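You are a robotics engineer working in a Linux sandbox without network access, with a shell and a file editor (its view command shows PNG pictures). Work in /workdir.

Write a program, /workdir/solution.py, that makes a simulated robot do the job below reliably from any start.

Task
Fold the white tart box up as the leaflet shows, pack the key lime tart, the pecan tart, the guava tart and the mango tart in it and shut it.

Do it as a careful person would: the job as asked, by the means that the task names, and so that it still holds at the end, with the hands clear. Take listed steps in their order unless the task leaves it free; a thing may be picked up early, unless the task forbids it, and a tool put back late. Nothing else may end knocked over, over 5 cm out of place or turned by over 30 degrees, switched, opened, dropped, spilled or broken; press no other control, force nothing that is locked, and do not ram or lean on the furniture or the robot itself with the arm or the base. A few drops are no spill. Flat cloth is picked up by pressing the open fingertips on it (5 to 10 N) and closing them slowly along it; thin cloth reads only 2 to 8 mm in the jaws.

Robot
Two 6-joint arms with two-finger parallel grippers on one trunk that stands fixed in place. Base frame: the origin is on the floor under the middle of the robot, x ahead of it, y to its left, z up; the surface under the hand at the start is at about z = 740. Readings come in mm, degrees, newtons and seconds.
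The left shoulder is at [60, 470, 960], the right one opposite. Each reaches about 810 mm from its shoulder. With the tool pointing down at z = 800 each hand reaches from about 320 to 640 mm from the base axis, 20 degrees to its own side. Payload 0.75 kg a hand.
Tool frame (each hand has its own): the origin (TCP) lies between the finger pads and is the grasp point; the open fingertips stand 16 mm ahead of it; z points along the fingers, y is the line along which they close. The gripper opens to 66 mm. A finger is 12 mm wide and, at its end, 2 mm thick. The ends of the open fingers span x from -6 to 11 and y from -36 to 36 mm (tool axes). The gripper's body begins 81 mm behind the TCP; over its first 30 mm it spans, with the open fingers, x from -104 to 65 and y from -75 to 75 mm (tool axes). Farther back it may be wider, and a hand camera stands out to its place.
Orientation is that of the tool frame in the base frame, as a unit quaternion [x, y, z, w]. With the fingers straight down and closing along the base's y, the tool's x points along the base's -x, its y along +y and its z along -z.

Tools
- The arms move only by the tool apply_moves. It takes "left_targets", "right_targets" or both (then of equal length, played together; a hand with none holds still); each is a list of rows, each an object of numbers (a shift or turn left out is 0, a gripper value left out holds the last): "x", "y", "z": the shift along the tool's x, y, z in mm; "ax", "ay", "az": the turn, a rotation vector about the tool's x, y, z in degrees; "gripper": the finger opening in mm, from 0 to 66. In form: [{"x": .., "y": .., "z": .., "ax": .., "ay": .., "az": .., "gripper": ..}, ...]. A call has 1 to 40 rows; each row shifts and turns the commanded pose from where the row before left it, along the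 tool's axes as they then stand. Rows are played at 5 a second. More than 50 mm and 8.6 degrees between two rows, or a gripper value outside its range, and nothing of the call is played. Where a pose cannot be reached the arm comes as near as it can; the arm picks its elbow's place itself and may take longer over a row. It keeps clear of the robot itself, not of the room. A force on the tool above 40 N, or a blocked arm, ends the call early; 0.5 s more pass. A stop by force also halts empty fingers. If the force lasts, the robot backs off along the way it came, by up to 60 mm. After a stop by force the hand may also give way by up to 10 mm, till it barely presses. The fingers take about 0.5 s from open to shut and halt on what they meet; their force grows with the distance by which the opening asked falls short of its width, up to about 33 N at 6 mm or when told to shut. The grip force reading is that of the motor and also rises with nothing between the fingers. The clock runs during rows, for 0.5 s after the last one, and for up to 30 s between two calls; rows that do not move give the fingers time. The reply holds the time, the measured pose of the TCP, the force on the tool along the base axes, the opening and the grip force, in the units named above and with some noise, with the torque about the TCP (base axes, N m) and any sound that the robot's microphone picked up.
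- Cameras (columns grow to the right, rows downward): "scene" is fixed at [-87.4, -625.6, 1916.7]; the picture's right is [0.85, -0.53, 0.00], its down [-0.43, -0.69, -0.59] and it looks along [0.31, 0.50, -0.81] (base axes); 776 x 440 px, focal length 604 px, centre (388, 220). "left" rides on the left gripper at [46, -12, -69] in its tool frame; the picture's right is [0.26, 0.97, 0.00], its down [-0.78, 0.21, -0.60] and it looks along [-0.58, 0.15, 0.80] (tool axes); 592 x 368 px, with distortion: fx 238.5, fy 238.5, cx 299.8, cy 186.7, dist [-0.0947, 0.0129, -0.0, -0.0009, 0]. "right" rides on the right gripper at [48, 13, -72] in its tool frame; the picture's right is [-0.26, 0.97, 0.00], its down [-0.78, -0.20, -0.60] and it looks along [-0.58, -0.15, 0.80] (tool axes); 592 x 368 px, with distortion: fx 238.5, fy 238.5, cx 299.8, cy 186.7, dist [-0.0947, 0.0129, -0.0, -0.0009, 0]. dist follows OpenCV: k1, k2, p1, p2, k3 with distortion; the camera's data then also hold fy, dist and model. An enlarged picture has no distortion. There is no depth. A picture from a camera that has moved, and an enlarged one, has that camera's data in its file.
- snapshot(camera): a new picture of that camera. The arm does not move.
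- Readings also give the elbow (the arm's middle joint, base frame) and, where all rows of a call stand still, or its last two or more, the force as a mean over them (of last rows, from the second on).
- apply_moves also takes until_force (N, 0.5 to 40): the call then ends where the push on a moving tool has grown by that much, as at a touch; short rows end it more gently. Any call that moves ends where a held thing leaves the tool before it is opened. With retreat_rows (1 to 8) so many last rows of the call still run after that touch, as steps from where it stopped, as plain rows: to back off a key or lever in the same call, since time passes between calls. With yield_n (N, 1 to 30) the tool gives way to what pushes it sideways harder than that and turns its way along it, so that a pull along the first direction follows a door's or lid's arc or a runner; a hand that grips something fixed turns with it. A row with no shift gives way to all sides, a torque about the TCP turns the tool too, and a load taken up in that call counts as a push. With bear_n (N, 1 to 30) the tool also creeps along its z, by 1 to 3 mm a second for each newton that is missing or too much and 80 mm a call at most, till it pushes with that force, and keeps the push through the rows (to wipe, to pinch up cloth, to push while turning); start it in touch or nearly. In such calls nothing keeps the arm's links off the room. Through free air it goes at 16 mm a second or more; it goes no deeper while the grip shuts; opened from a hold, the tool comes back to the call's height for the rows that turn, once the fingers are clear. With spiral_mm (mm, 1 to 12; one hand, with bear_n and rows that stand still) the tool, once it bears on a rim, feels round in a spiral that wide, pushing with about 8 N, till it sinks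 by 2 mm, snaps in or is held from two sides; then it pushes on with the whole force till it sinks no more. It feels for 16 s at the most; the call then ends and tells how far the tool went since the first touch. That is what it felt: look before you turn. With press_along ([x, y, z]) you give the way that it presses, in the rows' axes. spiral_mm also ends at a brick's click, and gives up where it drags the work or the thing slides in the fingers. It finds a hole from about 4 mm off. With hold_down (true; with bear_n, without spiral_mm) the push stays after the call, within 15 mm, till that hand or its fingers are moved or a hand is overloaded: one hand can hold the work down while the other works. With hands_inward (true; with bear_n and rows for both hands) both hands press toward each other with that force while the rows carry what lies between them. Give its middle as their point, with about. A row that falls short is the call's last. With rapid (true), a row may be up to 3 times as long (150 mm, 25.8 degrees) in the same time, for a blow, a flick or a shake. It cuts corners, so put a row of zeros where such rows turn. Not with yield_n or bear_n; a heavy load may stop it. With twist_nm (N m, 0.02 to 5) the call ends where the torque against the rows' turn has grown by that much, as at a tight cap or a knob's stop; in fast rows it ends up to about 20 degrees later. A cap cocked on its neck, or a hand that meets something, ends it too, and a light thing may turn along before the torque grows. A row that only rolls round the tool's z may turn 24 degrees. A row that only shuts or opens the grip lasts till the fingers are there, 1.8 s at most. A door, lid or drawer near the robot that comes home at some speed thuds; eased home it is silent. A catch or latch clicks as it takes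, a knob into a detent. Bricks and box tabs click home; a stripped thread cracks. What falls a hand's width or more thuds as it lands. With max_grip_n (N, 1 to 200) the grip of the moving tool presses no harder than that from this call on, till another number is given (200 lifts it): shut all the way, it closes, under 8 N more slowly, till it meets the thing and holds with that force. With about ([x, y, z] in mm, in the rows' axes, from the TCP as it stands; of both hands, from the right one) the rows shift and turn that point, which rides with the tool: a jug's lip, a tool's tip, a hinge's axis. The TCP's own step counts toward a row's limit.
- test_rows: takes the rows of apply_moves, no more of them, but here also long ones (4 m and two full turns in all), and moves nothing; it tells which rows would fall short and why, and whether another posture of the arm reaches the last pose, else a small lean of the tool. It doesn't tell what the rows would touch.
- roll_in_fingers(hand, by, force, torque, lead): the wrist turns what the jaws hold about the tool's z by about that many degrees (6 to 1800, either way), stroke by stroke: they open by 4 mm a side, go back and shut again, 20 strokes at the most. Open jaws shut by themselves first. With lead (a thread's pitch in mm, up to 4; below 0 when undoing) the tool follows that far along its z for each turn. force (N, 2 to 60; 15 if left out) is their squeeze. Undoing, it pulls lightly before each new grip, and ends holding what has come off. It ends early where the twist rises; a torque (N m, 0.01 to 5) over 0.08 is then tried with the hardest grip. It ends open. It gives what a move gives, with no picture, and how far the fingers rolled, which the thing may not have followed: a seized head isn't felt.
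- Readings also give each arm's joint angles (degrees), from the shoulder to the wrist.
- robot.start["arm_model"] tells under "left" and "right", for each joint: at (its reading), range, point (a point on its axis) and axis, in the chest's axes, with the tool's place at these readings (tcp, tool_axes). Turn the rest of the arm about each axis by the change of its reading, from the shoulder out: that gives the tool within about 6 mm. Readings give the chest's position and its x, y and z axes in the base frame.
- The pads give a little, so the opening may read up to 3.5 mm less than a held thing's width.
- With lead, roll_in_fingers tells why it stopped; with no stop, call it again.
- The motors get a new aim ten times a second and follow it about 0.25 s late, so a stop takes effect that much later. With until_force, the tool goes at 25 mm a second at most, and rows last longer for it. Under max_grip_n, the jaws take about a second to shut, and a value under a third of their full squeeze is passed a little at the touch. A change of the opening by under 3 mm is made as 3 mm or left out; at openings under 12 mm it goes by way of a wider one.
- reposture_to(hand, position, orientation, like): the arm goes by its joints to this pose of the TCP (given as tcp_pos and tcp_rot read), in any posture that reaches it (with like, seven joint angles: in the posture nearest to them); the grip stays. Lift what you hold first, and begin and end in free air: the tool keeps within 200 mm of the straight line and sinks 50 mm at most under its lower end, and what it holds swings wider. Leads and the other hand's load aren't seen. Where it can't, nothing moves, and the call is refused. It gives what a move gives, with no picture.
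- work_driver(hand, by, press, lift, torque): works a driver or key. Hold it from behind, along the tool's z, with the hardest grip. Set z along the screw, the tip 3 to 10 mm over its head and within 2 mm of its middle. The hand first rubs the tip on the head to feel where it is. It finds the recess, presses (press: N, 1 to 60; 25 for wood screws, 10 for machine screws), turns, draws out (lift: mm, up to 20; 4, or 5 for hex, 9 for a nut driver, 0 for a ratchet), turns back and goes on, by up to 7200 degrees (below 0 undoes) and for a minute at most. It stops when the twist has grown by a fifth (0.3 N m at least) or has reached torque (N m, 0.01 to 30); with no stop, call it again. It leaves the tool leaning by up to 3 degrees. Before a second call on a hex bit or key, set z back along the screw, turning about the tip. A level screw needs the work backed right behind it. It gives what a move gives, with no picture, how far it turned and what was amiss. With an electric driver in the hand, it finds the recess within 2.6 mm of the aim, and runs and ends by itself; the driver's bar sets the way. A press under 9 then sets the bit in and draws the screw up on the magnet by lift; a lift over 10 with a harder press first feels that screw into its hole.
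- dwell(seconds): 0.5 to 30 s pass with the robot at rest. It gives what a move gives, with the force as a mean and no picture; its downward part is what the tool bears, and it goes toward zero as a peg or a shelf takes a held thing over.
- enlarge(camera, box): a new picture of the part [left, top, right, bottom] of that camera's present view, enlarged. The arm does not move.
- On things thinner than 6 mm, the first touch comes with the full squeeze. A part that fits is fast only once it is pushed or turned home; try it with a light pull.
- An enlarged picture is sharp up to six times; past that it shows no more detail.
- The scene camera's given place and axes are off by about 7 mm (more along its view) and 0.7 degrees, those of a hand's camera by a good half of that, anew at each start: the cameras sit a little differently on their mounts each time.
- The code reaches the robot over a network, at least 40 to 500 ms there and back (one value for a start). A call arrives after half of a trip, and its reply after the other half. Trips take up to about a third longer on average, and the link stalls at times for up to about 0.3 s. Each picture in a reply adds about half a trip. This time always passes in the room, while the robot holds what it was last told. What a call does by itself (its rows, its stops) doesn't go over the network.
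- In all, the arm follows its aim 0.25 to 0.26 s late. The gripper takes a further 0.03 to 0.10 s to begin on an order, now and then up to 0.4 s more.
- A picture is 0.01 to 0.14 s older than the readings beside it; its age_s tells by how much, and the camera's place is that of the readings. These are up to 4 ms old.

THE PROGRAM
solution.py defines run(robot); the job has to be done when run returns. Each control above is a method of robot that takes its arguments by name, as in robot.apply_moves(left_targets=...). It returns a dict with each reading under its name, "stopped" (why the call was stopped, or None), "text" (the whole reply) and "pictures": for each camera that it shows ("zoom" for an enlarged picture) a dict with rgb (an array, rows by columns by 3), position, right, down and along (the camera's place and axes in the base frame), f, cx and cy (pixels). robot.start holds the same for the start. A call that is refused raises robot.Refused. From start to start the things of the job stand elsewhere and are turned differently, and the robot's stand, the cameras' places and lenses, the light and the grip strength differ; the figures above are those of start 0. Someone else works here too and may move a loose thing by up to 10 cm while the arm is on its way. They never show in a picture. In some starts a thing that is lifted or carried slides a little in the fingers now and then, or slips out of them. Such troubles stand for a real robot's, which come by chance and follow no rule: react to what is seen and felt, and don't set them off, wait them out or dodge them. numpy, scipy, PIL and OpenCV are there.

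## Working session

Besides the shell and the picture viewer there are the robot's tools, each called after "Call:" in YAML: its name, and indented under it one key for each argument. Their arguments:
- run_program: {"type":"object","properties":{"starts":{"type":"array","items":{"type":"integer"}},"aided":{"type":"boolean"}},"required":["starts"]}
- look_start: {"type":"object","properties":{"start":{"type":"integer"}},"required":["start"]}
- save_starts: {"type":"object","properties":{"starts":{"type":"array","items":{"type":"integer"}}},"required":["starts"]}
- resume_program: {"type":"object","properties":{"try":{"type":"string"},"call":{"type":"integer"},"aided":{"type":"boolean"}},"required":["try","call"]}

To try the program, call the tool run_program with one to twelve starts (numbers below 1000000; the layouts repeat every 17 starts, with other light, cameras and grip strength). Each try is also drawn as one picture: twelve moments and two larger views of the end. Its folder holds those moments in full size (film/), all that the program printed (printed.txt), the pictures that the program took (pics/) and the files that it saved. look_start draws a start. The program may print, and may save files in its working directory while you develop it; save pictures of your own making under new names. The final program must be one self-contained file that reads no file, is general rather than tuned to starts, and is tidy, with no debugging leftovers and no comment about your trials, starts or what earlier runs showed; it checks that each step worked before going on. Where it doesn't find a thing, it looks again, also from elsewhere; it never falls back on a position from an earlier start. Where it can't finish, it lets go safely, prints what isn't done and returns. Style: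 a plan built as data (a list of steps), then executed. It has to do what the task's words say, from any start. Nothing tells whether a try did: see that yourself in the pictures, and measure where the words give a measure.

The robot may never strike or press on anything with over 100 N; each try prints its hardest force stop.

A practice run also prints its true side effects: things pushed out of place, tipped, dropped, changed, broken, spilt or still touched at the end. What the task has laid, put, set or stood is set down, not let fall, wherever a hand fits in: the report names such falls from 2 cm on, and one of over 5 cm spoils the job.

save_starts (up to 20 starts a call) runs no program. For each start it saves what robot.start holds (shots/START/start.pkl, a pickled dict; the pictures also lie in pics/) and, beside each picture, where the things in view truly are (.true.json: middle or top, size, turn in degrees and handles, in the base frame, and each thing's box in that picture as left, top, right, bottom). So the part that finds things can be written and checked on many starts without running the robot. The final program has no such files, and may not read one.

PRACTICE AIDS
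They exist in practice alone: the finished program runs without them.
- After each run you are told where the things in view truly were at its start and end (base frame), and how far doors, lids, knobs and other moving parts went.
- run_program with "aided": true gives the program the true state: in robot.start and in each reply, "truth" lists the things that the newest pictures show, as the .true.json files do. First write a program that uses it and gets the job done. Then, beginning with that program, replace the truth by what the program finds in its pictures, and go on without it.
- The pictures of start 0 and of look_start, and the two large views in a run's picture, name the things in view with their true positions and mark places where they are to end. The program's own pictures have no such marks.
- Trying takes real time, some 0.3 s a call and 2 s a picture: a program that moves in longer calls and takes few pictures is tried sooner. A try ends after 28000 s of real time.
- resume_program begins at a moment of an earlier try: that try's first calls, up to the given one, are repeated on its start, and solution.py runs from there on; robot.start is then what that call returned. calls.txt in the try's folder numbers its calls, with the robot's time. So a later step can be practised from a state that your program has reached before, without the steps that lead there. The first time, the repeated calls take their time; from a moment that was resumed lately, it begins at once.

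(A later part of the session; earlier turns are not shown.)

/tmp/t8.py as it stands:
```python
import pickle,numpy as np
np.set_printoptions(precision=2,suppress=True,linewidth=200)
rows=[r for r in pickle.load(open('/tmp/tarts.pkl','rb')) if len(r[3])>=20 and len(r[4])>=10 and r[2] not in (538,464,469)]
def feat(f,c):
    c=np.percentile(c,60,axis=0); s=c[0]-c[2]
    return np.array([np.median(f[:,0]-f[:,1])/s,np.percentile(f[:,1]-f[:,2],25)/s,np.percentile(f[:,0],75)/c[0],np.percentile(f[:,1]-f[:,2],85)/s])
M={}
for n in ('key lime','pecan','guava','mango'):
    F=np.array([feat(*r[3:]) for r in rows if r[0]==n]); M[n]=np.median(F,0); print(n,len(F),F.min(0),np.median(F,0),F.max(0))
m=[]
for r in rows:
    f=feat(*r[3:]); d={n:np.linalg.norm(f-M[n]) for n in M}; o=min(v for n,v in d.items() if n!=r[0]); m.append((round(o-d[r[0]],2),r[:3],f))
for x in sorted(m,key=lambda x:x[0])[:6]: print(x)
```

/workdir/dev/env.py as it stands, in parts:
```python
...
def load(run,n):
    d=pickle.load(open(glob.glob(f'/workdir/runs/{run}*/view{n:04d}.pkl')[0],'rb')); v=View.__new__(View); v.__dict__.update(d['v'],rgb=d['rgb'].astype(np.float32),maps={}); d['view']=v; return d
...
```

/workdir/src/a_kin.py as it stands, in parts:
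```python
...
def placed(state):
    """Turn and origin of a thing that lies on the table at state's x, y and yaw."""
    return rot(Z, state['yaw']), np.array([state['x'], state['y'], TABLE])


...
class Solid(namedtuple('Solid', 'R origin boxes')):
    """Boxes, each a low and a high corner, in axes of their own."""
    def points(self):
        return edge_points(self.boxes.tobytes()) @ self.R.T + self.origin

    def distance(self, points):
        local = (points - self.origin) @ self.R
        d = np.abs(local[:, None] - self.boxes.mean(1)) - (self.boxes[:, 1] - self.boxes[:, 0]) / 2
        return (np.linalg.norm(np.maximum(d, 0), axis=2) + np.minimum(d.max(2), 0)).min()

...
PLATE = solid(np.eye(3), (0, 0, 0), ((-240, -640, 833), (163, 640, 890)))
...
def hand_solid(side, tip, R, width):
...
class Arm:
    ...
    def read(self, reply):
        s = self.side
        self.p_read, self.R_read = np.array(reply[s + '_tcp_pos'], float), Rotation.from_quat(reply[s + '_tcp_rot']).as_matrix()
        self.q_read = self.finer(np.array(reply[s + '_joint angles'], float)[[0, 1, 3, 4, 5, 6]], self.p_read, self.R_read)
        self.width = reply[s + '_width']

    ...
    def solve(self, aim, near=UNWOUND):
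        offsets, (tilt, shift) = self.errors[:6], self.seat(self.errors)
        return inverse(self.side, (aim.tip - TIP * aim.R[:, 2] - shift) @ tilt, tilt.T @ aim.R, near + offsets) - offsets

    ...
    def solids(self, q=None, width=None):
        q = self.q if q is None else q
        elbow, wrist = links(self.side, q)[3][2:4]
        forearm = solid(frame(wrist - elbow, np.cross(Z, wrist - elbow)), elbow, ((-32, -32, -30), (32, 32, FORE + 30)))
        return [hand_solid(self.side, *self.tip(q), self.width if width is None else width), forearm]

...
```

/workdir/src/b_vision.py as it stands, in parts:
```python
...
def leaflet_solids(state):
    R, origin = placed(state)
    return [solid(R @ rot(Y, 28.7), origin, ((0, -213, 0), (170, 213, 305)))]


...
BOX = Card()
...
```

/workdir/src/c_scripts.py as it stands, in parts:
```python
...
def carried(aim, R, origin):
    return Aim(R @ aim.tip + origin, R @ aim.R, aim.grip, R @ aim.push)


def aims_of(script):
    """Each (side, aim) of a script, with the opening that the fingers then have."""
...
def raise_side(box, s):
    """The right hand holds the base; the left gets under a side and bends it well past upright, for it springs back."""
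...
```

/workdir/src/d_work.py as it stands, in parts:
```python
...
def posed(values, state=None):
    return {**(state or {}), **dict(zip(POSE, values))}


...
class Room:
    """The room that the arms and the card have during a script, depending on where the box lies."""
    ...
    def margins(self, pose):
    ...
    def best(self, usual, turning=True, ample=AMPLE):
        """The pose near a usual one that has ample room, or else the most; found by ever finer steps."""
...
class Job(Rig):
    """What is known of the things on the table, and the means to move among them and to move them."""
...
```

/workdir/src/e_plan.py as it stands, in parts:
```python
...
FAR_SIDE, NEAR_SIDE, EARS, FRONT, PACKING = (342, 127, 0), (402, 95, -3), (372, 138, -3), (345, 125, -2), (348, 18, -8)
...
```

```bash
cd /workdir; cut -c1-200 runs/065_start0*/log.txt | head -40; sed -n '/STEP 9/,+32p' runs/064_start11*/log.txt | cut -c1-220 | head -50
```

```text
#349 t=822 CARRY [339.2  56.9  -0.2] -> [350.   18.   -8.7]
#350 t=825    go R [ -11.  -435.2  297.1] e=[-3.3  1.7 -2.9] w=65.9 | x=341 y=53 yaw=-1
#351 t=829    go L [88.8 32.4 90.7] e=[-2.6  2.4 -0.8] w=49.6 | x=341 y=53 yaw=-1
#352 t=830    go L [91.3 30.  29.9] e=[-0.1 -0.  -3.6] w=49.6 | x=341 y=53 yaw=-1
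#353 t=832    go L [90.7 30.3 28.1] e=[-0.7  0.3 -5.4] w=1.8 | x=340 y=53 yaw=-1
#354 t=834    go L [106.4 -20.5  33.2] e=[ 0.6  2.2 -0.3] w=1.8 | x=352 y=15 yaw=-9
#355 t=835    go L [91.8 31.7 33.1] e=[ 0.4  1.7 -0.4] w=35.8 | x=352 y=15 yaw=-8
#356 t=837    go L [92.8 31.  93.5] e=[1.4 1.  2. ] w=35.8 | x=352 y=15 yaw=-8
#357 t=841    go R [   5.1 -100.   168.2] e=[ 2.9 -0.2 -0.5] w=65.9 | x=352 y=15 yaw=-8
#358 t=843    go L [ -2.4 165.5 305.2] e=[ 1.3 -1.9 -2.7] w=65.8 | x=352 y=15 yaw=-8
#360 t=843   fit(44) 0.86/334 x=350.7 y=18.4 yaw=-8.2 [] err wing-=-3.3 x=-1.3 y=+3.2 yaw=+0.3 0.6s
#361 t=851    go R [ 0.7 32.1 84.7] e=[ 0.7 -1.4 -1.4] w=65.9 | x=352 y=15 yaw=-8
#362 t=852    go R [-1.1 34.1 17.5] e=[-1.1  0.7  0.4] w=65.9 | x=352 y=15 yaw=-8
#363 t=854    go R [-2.1 32.3  3.4] e=[-2.1 -1.2 -2.7] w=65.9 | x=353 y=15 yaw=-8
#364 t=858    go L [-120.8  285.1  183.2] e=[1.5 1.  2. ] w=65.8 | x=353 y=15 yaw=-8
#365 t=860    go L [-124.4  221.6  100.2] e=[-2.2 -0.3 -0.3] w=65.8 | x=353 y=15 yaw=-8
#366 t=862    go L [-88.1 170.1 141.8] e=[0.9 0.1 1.4] w=65.8 | back=50 x=353 y=16 yaw=-9
#367 t=863    go L [-84.2 169.7 141.5] e=[-0.   0.1  0.8] w=57.9 | back=54 wing-=55 x=353 y=16 yaw=-9
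#368 t=863 ROW 0 {'back': 53.8, 'lid': 3.9, ('wing', -1): 55.1}
#369 t=864    go L [-78.5 169.8 143.4] e=[1.7 0.3 2.7] w=49.0 | back=58 wing-=55 x=353 y=16 yaw=-9
#370 t=864 ROW 2 {'back': 58.6, 'lid': 4.5, ('wing', -1): 55.2}
#371 t=866    go L [-71.8 169.7 145.6] e=[5.2 0.3 4.8] w=41.9 | back=62 lid=5 x=353 y=16 yaw=-9
#372 t=866 ROW 4 {'back': 62.0, 'lid': 5.0, ('wing', -1): 53.9}
#373 t=868    go L [-69.2 170.2 144.3] e=[5.2 0.9 3.3] w=41.9 | back=62 lid=5 x=353 y=16 yaw=-9
#374 t=868 ROW 6 {'back': 61.9, 'lid': 5.3, ('wing', -1): 53.9}
#375 t=872    go L [-122.   219.5  100.7] e=[ 0.3 -2.4  0.3] w=65.8 | x=353 y=16 yaw=-9
#375 t=872 END 22
#84 t=254 STEP 9 raise a side
#84 t=254 CARRY [306.4 155.  -10.5] -> [384.   97.   -2.3]
#85 t=260    go R [ 118.5 -523.8  296.3] e=[-1.9 -1.9 -3.7] w=66.0 | x=302 y=159 yaw=-10
#86 t=262    go L [92.6 32.4 90.7] e=[ 1.2  2.4 -0.8] w=49.9 | x=302 y=159 yaw=-10
#87 t=262   refine box left 0.88/96 [306.9 155.4 -10.5] moved [ 0.6  0.3 -0.1] err x=+5.4 y=-3.3 yaw=-0.4
#88 t=264    go L [90.4 34.1 34.8] e=[-1.   4.1  1.3] w=49.9 | x=302 y=159 yaw=-10
#89 t=266    go L [89.9 33.9 31.5] e=[-1.5  3.9 -2. ] w=1.9 | x=301 y=159 yaw=-10
#90 t=268    go L [172.3  -2.3  31.9] e=[-0.8 -1.9 -1.6] w=1.9 | x=378 y=95 yaw=-2
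#91 t=270    go L [90.4 27.5 31.6] e=[-1.  -2.5 -1.9] w=35.9 | x=378 y=95 yaw=-2
#92 t=271    go L [92.8 26.3 90.8] e=[ 1.4 -3.7 -0.7] w=35.9 | x=378 y=95 yaw=-2
#93 t=274    go R [  32.5 -141.2  144.8] e=[ 5.1 -2.7  1. ] w=66.0 | x=378 y=95 yaw=-2
#94 t=276    go L [ 19.8  72.9 179. ] e=[ 1.3 -1.2  1.1] w=65.8 | x=378 y=95 yaw=-2
#96 t=276   fit(44) 0.99/269 x=383.2 y=92.1 yaw=-2.6 [] err x=+4.9 y=-3.0 yaw=-0.5 0.5s
#97 t=282    go L [-66.7 283.4 299.7] e=[-0.6 -1.8 -0.3] w=65.8 | x=378 y=95 yaw=-2
#98 t=286    go R [ 21.6 -22.3  83.4] e=[1.6 0.3 0.3] w=66.0 | x=378 y=95 yaw=-2
#99 t=286   refine box right 0.89/144 [382.7  93.8  -2.6] moved [-0.4  1.7 -0. ] err x=+4.4 y=-1.4 yaw=-0.4
#100 t=289    go R [ 19.5 -21.6  20.6] e=[-0.5  1.   1.4] w=66.0 | x=378 y=95 yaw=-2
#101 t=291    go R [ 19.6 -22.5   6.9] e=[-0.4  0.1 -1.2] w=66.0 | x=378 y=95 yaw=-2
#102 t=296    go L [-124.5   37.8   73.3] e=[-1.1  1.5  0.1] w=65.8 | x=378 y=95 yaw=-2
#103 t=296   refine box left 0.97/100 [382.8  91.3  -2.7] moved [-0.4 -0.8 -0.1] err x=+4.5 y=-3.9 yaw=-0.5
#104 t=298 TEXT ["left hand out of reach, approached as far as the arm can: row 3 (row 3: the arm would meet the robot's body; short by 5.0 mm and 0.0 degrees)"]
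#105 t=299 TEXT ["left hand out of reach, approached as far as the arm can: row 1 (row 1: the arm would meet the robot's body; short by 10.0 mm and 1.0 degrees)"]
#105 t=299 RAISED left hand out of reach, approached as far as the arm can: row 1 (row 1: the arm would meet the robot's body; short by 10.0 mm and 1.0 degrees)
#105 t=299 STEP 9 raise a side
#106 t=305    go L [-66.2 283.5 292.8] e=[-0.1 -1.7 -7.2] w=65.8 | x=378 y=95 yaw=-2
#107 t=313    go R [ -25.7 -466.8  281.9] e=[  6.2   7.2 -18.1] w=66.0 | x=370 y=87 yaw=-3
#108 t=320    go R [  6.1 -39.5  33. ] e=[-13.9 -16.9 -50.2] w=66.0 | x=371 y=86 yaw=-3
#109 t=320   refine box right 0.80/128 [375.5  85.1  -3.4] moved [-7.7 -7.  -0.8] err x=+4.9 y=-1.3 yaw=-0.3
#110 t=323    go R [  12.9 -114.9  134.3] e=[ -4.9  -3.4 -30.5] w=66.0 | x=371 y=86 yaw=-3
#111 t=325    go L [ 21.4  88.7 170.2] e=[ 0.4  2.4 -4.5] w=65.8 | x=371 y=86 yaw=-3
#113 t=325   fit(44) 0.96/312 x=374.9 y=83.5 yaw=-3.4 [] err x=+4.3 y=-3.0 yaw=-0.2 0.5s
#113 t=325   -> FAILED the box seems to have moved
#113 t=325 STEP 9 raise a side
#134 t=371 STEP 9 raise a side
#135 t=377    go L [-69.9 278.  296.4] e=[-0.4 -1.  -3.6] w=65.8 | x=379 y=101 yaw=-3
#136 t=385    go R [ -17.8 -475.6  281.8] e=[  6.9   4.  -18.2] w=66.0 | x=371 y=92 yaw=-4
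#137 t=392    go R [  9.2 -40.8  28.2] e=[-10.8 -18.2 -55. ] w=66.0 | x=372 y=92 yaw=-4
#138 t=392   refine box right 0.78/124 [376.1  90.6  -4.3] moved [-6.8 -6.7 -0.9] err x=+4.5 y=-1.6 yaw=-0.3
#139 t=395    go R [  15.2 -115.6  130.4] e=[ -4.2  -4.4 -34.4] w=66.0 | x=372 y=92 yaw=-4
#140 t=397    go L [ 19.2  86.7 170.4] e=[-0.6  0.2 -4.3] w=65.8 | x=372 y=92 yaw=-4
#142 t=397   fit(44) 0.96/303 x=375.7 y=88.9 yaw=-4.2 [] err x=+4.1 y=-3.3 yaw=-0.3 0.4s
#142 t=397   -> FAILED the box seems to have moved
#142 t=397 END 9
```

```bash
cd /workdir; cat /tmp/t2.py; python3 - <<'P'
import pickle
L=pickle.load(open('/workdir/dev/layouts.pkl','rb'))
for k in range(17): print(k,{n:[round(float(v)) for v in s.values()] for n,s in L[k].items()})
P
```

```text
exec(open('/workdir/dev/env.py').read())
L=pickle.load(open('/workdir/dev/layouts.pkl','rb'))
class Rb: start=pickle.load(open('/workdir/shots/13/start.pkl','rb'))
job=Job(Rb)
flat={}
sides={('side',1):89,('side',-1):89,**{('ear',s,e):-35 for s in(1,-1) for e in (1,-1)}}
ears={**sides,**{('ear',s,e):89 for s in(1,-1) for e in (1,-1)}}
fr={**ears,'front':90,'rim':90,'inner':90}; bk={**fr,'back':41,'lid':8,('wing',1):0,('wing',-1):0,'flap':0}; w1={**bk,('wing',1):54,('wing',-1):54}; w2={**bk,('wing',1):93,('wing',-1):93}; fl={**w2,'flap':54}
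A=(342,127);B=(402,100);F=(352,135);G=(345,50)
S=[('near',lambda b:raise_side(b,-1),{('side',1):89,('ear',1,1):-35,('ear',1,-1):-35},B)]+[(f'ear{s}{e}',lambda b,s=s,e=e:fold_ear(b,s,e),sides,F) for s in (1,-1) for e in (1,-1)]+[('front',raise_front,ears,F),('roll',roll_front,ears,F),('click',click_tabs,fr,G),('back',raise_back,fr,G)]+[(f'tw{s}',lambda b,s=s:twist_wing(b,s),bk,G) for s in (1,-1)]+[(f'cr{s}',lambda b,s=s:crease_wing(b,s),w1,G) for s in (1,-1)]+[('flap',bend_flap,w2,G),('shut',shut_lid,fl,G)]
if __name__=='__main__':
  print('reachL reachR turn edge plate trunk leafH leafC tinH tinC tartH tartC')
  for k in range(17):
    job.leaflet=L[k]['leaflet']; job.tin=dict(L[k]['tin']); job.box=dict(L[k]['box'])
    if k in (5,7,11,14,15,16): job.tin.update(y=-205,yaw=0)
    t=time.time(); room=Room(job,raise_side(job.box,1 if abs(job.box['yaw'])<90 else -1)); g=room.best(np.r_[A,job.box['yaw']],False)
    print(k,pose_of(job.box),round(room.least(pose_of(job.box))),'->',g,np.minimum(room.margins(g),99).round().astype(int),round(time.time()-t,1))
  for k in (11,3,13):
    job.leaflet=L[k]['leaflet']; job.tin=dict(L[k]['tin'])
    if k in (5,7,11,14,15,16): job.tin.update(y=-205,yaw=0)
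    for n,f,st,u in S:
        job.box={**st,'x':u[0],'y':u[1],'yaw':0}; t=time.time(); room=Room(job,f(job.box)); g=room.best(np.r_[u,0.])
        print(k,n,round(room.least(np.r_[u,0.])),'->',g,np.minimum(room.margins(g),99).round().astype(int),round(time.time()-t,1))
  job.box={**w1,'x':345,'y':50,'yaw':0}; R,o=placed(job.box)
  for side,aim in aims_of(crease_wing(job.box,-1)):
    if side=='left':
        a=carried(aim,R,o); h=hand_solid(side,a.tip,a.R,a.grip); print(a.tip,a.R[:,2],np.array([PLATE.distance(Solid(h.R,h.origin,h.boxes[i:i+1]).points()) for i in range(5)]))
0 {'box': [300, 95, -17], 'leaflet': [612, 213, 0], 'tin': [337, -301, 12]}
1 {'box': [334, 129, -12], 'leaflet': [611, 46, -5], 'tin': [470, -213, -94]}
2 {'box': [295, 150, 10], 'leaflet': [611, 114, -11], 'tin': [439, -277, 34]}
3 {'box': [311, 53, 20], 'leaflet': [539, 58, -9], 'tin': [345, -303, 90]}
4 {'box': [425, 147, -8], 'leaflet': [689, 235, 12], 'tin': [410, -357, 149]}
5 {'box': [361, 249, 9], 'leaflet': [606, 261, 4], 'tin': [374, -107, -137]}
6 {'box': [417, 78, 1], 'leaflet': [637, 277, 10], 'tin': [476, -229, 166]}
7 {'box': [312, 231, 13], 'leaflet': [625, 344, 3], 'tin': [394, -147, 96]}
8 {'box': [410, 142, -167], 'leaflet': [671, 20, -3], 'tin': [505, -332, 82]}
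9 {'box': [428, 93, 15], 'leaflet': [626, 59, -7], 'tin': [454, -327, 30]}
10 {'box': [303, 132, -21], 'leaflet': [598, 140, 3], 'tin': [453, -293, 97]}
11 {'box': [302, 157, -10], 'leaflet': [519, 208, -12], 'tin': [464, -158, -62]}
12 {'box': [319, 137, 11], 'leaflet': [626, 281, -9], 'tin': [450, -280, 0]}
13 {'box': [410, 74, -7], 'leaflet': [690, 235, -5], 'tin': [490, -218, 113]}
14 {'box': [502, 266, 3], 'leaflet': [683, 332, -6], 'tin': [363, -33, -111]}
15 {'box': [333, 290, -155], 'leaflet': [544, 323, 17], 'tin': [351, -193, 126]}
16 {'box': [416, 367, 17], 'leaflet': [646, 245, -3], 'tin': [427, -82, -61]}
```

```bash
cd /workdir; cat > /tmp/t9.py <<'P'
exec(open('/workdir/dev/env.py').read())
L=pickle.load(open('/workdir/dev/layouts.pkl','rb'))
class Rb: start=pickle.load(open('/workdir/shots/13/start.pkl','rb'))
job=Job(Rb)
print('reachL reachR turn edge plate trunk leafH leafC tinH tinC')
for k in (11,3,15,0):
    job.leaflet=L[k]['leaflet']; job.tin=dict(L[k]['tin'])
    if k in (5,7,11,14,15,16): job.tin.update(y=-205,yaw=0)
    job.box={**dict.fromkeys(BOX.names[1:],0.),('side',1):89,('ear',1,1):-35,('ear',1,-1):-35,'x':400,'y':100,'yaw':0}
    script=raise_side(job.box,-1); room=Room(job,script); g=room.best(np.array(NEAR_SIDE,float))
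    print(k,g,np.minimum(room.margins(g),99).round().astype(int))
    if k==11:
        R,o=placed(posed(g))
        for side,aim in aims_of(script):
            a=carried(aim,R,o); h=hand_solid(side,a.tip,a.R,a.grip); 
            if side=='left': print(side,a.tip,a.R[:,2],a.R[:,0],np.array([PLATE.distance(Solid(h.R,h.origin,h.boxes[i:i+1]).points()) for i in range(5)]), job.arms[side].solve(a).round())
        print([ (n,round(leaflet_solids(job.leaflet)[0].distance(s.points()))) for n,s in zip(BOX.names,BOX.solids(posed(g,job.box)))])
P
python3 /tmp/t9.py
```

```text
reachL reachR turn edge plate trunk leafH leafC tinH tinC
11 [384.   95.   -2.3] [22 22 22 89  6 99 22  2 92 16]
left [262.2 136.3 813.2] [ 0.1 -0.1 -1. ] [ 0.2  1.  -0. ] [38.9 20.  51.1 74.2 70. ] [ 60.  18. 114.  -3.  43. -40.]
left [262.2 136.3 753.2] [ 0.1 -0.1 -1. ] [ 0.2  1.  -0. ] [32.8 11.9 42.2 72.6 49.1] [ 60.  26. 116.  -4.  34. -39.]
left [264.2 136.3 743.2] [ 0.1 -0.1 -1. ] [ 0.2  1.  -0. ] [34.8 13.9 43.  74.6 50.3] [ 60.  28. 115.  -4.  32. -39.]
left [264.2 136.3 743.2] [ 0.1 -0.1 -1. ] [ 0.2  1.  -0. ] [34.8 13.9 43.  74.6 50.3] [ 60.  28. 115.  -4.  32. -39.]
left [272.2 135.9 743.2] [ 0.1 -0.1 -1. ] [ 0.2  1.  -0. ] [42.8 21.9 51.  82.6 58.3] [ 59.  28. 114.  -4.  33. -40.]
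left [272.2 135.9 743.2] [ 0.1 -0.1 -1. ] [ 0.2  1.  -0. ] [42.8 21.9 51.  82.6 58.3] [ 59.  28. 114.  -4.  33. -40.]
left [272.2 135.9 743.2] [ 0.1 -0.1 -1. ] [ 0.2  1.  -0. ] [42.8 21.9 51.  82.6 58.3] [ 59.  28. 114.  -4.  33. -40.]
left [272.2 135.9 743.2] [ 0.1 -0.1 -1. ] [ 0.2  1.  -0. ] [42.8 21.9 51.  82.6 58.3] [ 59.  28. 114.  -4.  33. -40.]
left [272.7 136.2 744.1] [ 0.2  0.4 -0.9] [0.2 0.9 0.4] [33.9 12.1 44.6 71.7 41.4] [ 67.  41.  94. -20.  65. -23.]
left [274.6 140.6 745.8] [ 0.2  0.4 -0.9] [0.  0.9 0.4] [41.7 17.2 63.  68.9 50.3] [ 67.  41.  94. -20.  66. -15.]
left [274.  143.5 748.1] [ 0.2  0.4 -0.9] [-0.1  0.9  0.4] [35.1 12.2 62.7 59.1 47.7] [ 67.  40.  94. -21.  67.  -7.]
left [273.2 145.2 750.3] [ 0.2  0.4 -0.9] [-0.2  0.9  0.4] [27.5  6.3 59.  49.8 38.1] [ 68.  40.  95. -23.  67.  -1.]
left [274.9 145.1 753.7] [ 0.2  0.4 -0.9] [-0.2  0.9  0.4] [29.2  8.  60.7 51.5 40.8] [ 68.  40.  95. -23.  68.  -1.]
left [275.8 145.1 758.1] [ 0.2  0.4 -0.9] [-0.2  0.9  0.4] [30.1  8.9 61.6 52.4 43.3] [ 68.  39.  95. -23.  68.  -1.]
left [277.1 145.  762.4] [ 0.2  0.4 -0.9] [-0.2  0.9  0.4] [31.4 10.2 62.9 53.7 45.3] [ 68.  39.  95. -23.  69.  -2.]
left [280.8 144.9 770.5] [ 0.2  0.4 -0.9] [-0.2  0.9  0.4] [35.1 13.9 66.6 57.5 50.5] [ 68.  38.  94. -23.  70.  -3.]
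left [286.  144.7 777.9] [ 0.2  0.4 -0.9] [-0.2  0.9  0.4] [40.3 19.1 71.8 62.6 57.7] [ 67.  37.  94. -23.  71.  -4.]
left [292.8 144.3 782.6] [ 0.2  0.3 -0.9] [-0.2  0.9  0.3] [46.3 24.3 76.1 69.3 64.6] [ 66.  33.  98. -24.  64.  -5.]
left [300.8 143.9 786.1] [ 0.3  0.3 -0.9] [-0.1  1.   0.2] [53.9 31.  82.9 77.4 72.1] [ 64.  30. 102. -24.  57.  -6.]
left [309.6 143.4 788.3] [ 0.3  0.2 -1. ] [-0.1  1.   0.1] [62.2 38.9 91.  86.7 80.4] [ 62.  27. 106. -24.  50.  -8.]
left [317.3 143.1 789.6] [ 0.3  0.1 -1. ] [-0.1  1.   0. ] [69.5 46.1 98.1 95.3 87.6] [ 60.  25. 110. -23.  42. -10.]
left [324.3 142.8 790.9] [ 0.3 -0.  -1. ] [-0.   1.  -0.1] [ 76.4  52.8 104.4 103.4  93.6] [ 57.  22. 114. -22.  35. -13.]
left [331.3 142.5 791.4] [ 0.3 -0.1 -0.9] [-0.   1.  -0.2] [ 83.7  59.9 110.4 111.9  99.3] [ 55.  21. 117. -19.  27. -17.]
left [338.1 142.3 790.7] [ 0.3 -0.2 -0.9] [ 0.   1.  -0.2] [ 91.2  67.  115.7 120.2 105.2] [ 52.  20. 120. -13.  19. -25.]
left [344.5 142.1 788.1] [ 0.3 -0.2 -0.9] [ 0.   1.  -0.2] [ 97.5  73.3 121.  126.6 110.2] [ 51.  21. 119. -12.  19. -27.]
left [350.4 141.8 784.3] [ 0.3 -0.2 -0.9] [ 0.   1.  -0.2] [103.2  79.1 125.6 132.5 114.6] [ 50.  22. 118. -11.  18. -28.]
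left [355.5 141.6 779.6] [ 0.3 -0.2 -0.9] [ 0.   1.  -0.2] [108.1  84.2 129.6 137.5 118.2] [ 50.  23. 118. -11.  18. -29.]
left [359.6 141.4 774. ] [ 0.3 -0.2 -0.9] [ 0.   1.  -0.2] [112.2  88.4 132.7 141.7 120.6] [ 49.  24. 117. -11.  17. -30.]
left [362.8 141.3 767.9] [ 0.3 -0.2 -0.9] [ 0.   1.  -0.2] [115.4  91.5 135.1 144.9 121.7] [ 49.  25. 117. -11.  17. -30.]
left [355.5 141.6 779.6] [ 0.3 -0.2 -0.9] [ 0.   1.  -0.2] [108.1  84.2 129.6 137.5 118.2] [ 50.  23. 118. -11.  18. -29.]
left [350.4 141.8 784.3] [ 0.3 -0.2 -0.9] [ 0.   1.  -0.2] [103.2  79.1 125.6 132.5 114.6] [ 50.  22. 118. -11.  18. -28.]
left [344.5 142.1 788.1] [ 0.3 -0.2 -0.9] [ 0.   1.  -0.2] [ 97.5  73.3 121.  126.6 110.2] [ 51.  21. 119. -12.  19. -27.]
left [338.1 142.3 790.7] [ 0.3 -0.2 -0.9] [ 0.   1.  -0.2] [ 91.2  67.  115.7 120.2 105.2] [ 52.  20. 120. -13.  19. -25.]
left [317.2 143.1 791.9] [ 0.3 -0.1 -1. ] [-0.   1.  -0.1] [69.4 45.7 97.5 96.6 87. ] [ 58.  21. 116. -22.  33. -12.]
left [305.2 143.6 799.9] [ 0.3 -0.1 -1. ] [-0.   1.  -0.1] [59.1 35.2 88.4 84.7 77.3] [ 59.  19. 117. -22.  34. -11.]
left [302.2 143.7 829.9] [ 0.3 -0.1 -1. ] [-0.   1.  -0.1] [64.7 40.7 93.9 85.9 87.8] [ 60.  15. 116. -19.  38. -13.]
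[('base', 3), ('front', 2), ('rim', 45), ('inner', 52), ('back', 32), ('lid', 45), ('flap', 77), (('side', 1), 3), (('ear', 1, -1), 2), (('ear', 1, 1), 6), (('wing', 1), 3), (('side', -1), 185), (('ear', -1, -1), 188), (('ear', -1, 1), 215), (('wing', -1), 218)]
3 [396.  105.   -7.7] [22 22 21 99 20 99 65 20 99 99]
15 [394.   97.    3.7] [22 22 15 99 17 99 99 18 94 16]
0 [400.   91.   -3.7] [22 22 21 99 23 99 99 62 99 95]
```

```bash
cd /workdir; python3 - <<'P'
import json,glob,collections
c=collections.Counter()
for d in sorted(glob.glob('shots/*')):
    names=set()
    for f in glob.glob(d+'/**/*.true.json',recursive=True):
        j=json.load(open(f)); j=j if isinstance(j,list) else j.get('things',j)
        for t in j:
            if not t['name'].startswith('white tart box '): names.add(t['name'])
    c[tuple(sorted(names))]+=1
for k,v in c.items(): print(v,k)
f=glob.glob('shots/11/**/*scene.true.json',recursive=True)[0]; j=json.load(open(f)); j=j if isinstance(j,list) else j.get('things',j)
for t in j:
    if 'leaf' in t['name']: print(t)
P
cat /tmp/t7.py; python3 /tmp/t8.py
```

```text
16 ('guava tart', 'key lime tart', 'mango tart', 'pecan tart', 'small baking tin', 'white tart box')
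1 ('guava tart', 'key lime tart', 'mango tart', 'pecan tart', 'white tart box')
exec(open('/workdir/dev/env.py').read())
rows=[]
for run in sorted(os.path.basename(d) for d in glob.glob('/workdir/runs/06[3-9]*')+glob.glob('/workdir/runs/0[7-9]*')):
    for n in views_of(run):
        d=load(run,n)
        if not (d['step'].startswith(('pack','move the tin'))) or d['view'].side!='right': continue
        v=d['view']
        for k,t in d['T'].items():
            if not k.endswith(' tart'): continue
            for tart in find_tarts(v,posed(t['centre'][:2]),(8,8)):
                def colours(radii,z):
                    uv=v.project(placed(tart)[1]+np.array([(r*cs(a)[0],r*cs(a)[1],z) for r in radii for a in range(0,360,8)])); return v.rgb[v.cells(uv)][v.shows(uv)]
                rows.append((k[:-5],run,n,colours((11,13,15),21),colours((22,),23)))
pickle.dump(rows,open('/tmp/tarts.pkl','wb')); print(len(rows))
key lime 68 [-0.53  0.47  0.84  0.54] [-0.16  0.69  1.07  0.82] [-0.08  1.11  1.26  1.27]
pecan 81 [0.2  0.04 0.33 0.09] [0.34 0.11 0.43 0.21] [0.51 0.19 0.8  0.36]
guava 65 [ 0.39 -0.07  0.96  0.51] [0.56 0.07 1.04 0.59] [0.76 0.21 1.2  0.69]
mango 70 [0.31 0.51 0.97 0.55] [0.54 0.74 1.06 0.88] [0.77 1.08 1.23 1.13]
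(np.float32(0.05), ('mango', '064_start15', 32), array([0.31, 0.51, 1.09, 0.55], dtype=float32))
(np.float32(0.11), ('mango', '064_start3', 31), array([0.39, 0.54, 1.18, 0.6 ], dtype=float32))
(np.float32(0.21), ('mango', '063_start13', 427), array([0.42, 0.59, 1.09, 0.63], dtype=float32))
(np.float32(0.22), ('pecan', '063_start13', 484), array([0.45, 0.16, 0.63, 0.36], dtype=float32))
(np.float32(0.24), ('pecan', '064_start16', 34), array([0.21, 0.04, 0.8 , 0.11], dtype=float32))
(np.float32(0.25), ('pecan', '064_start16', 44), array([0.2 , 0.04, 0.8 , 0.09], dtype=float32))
```

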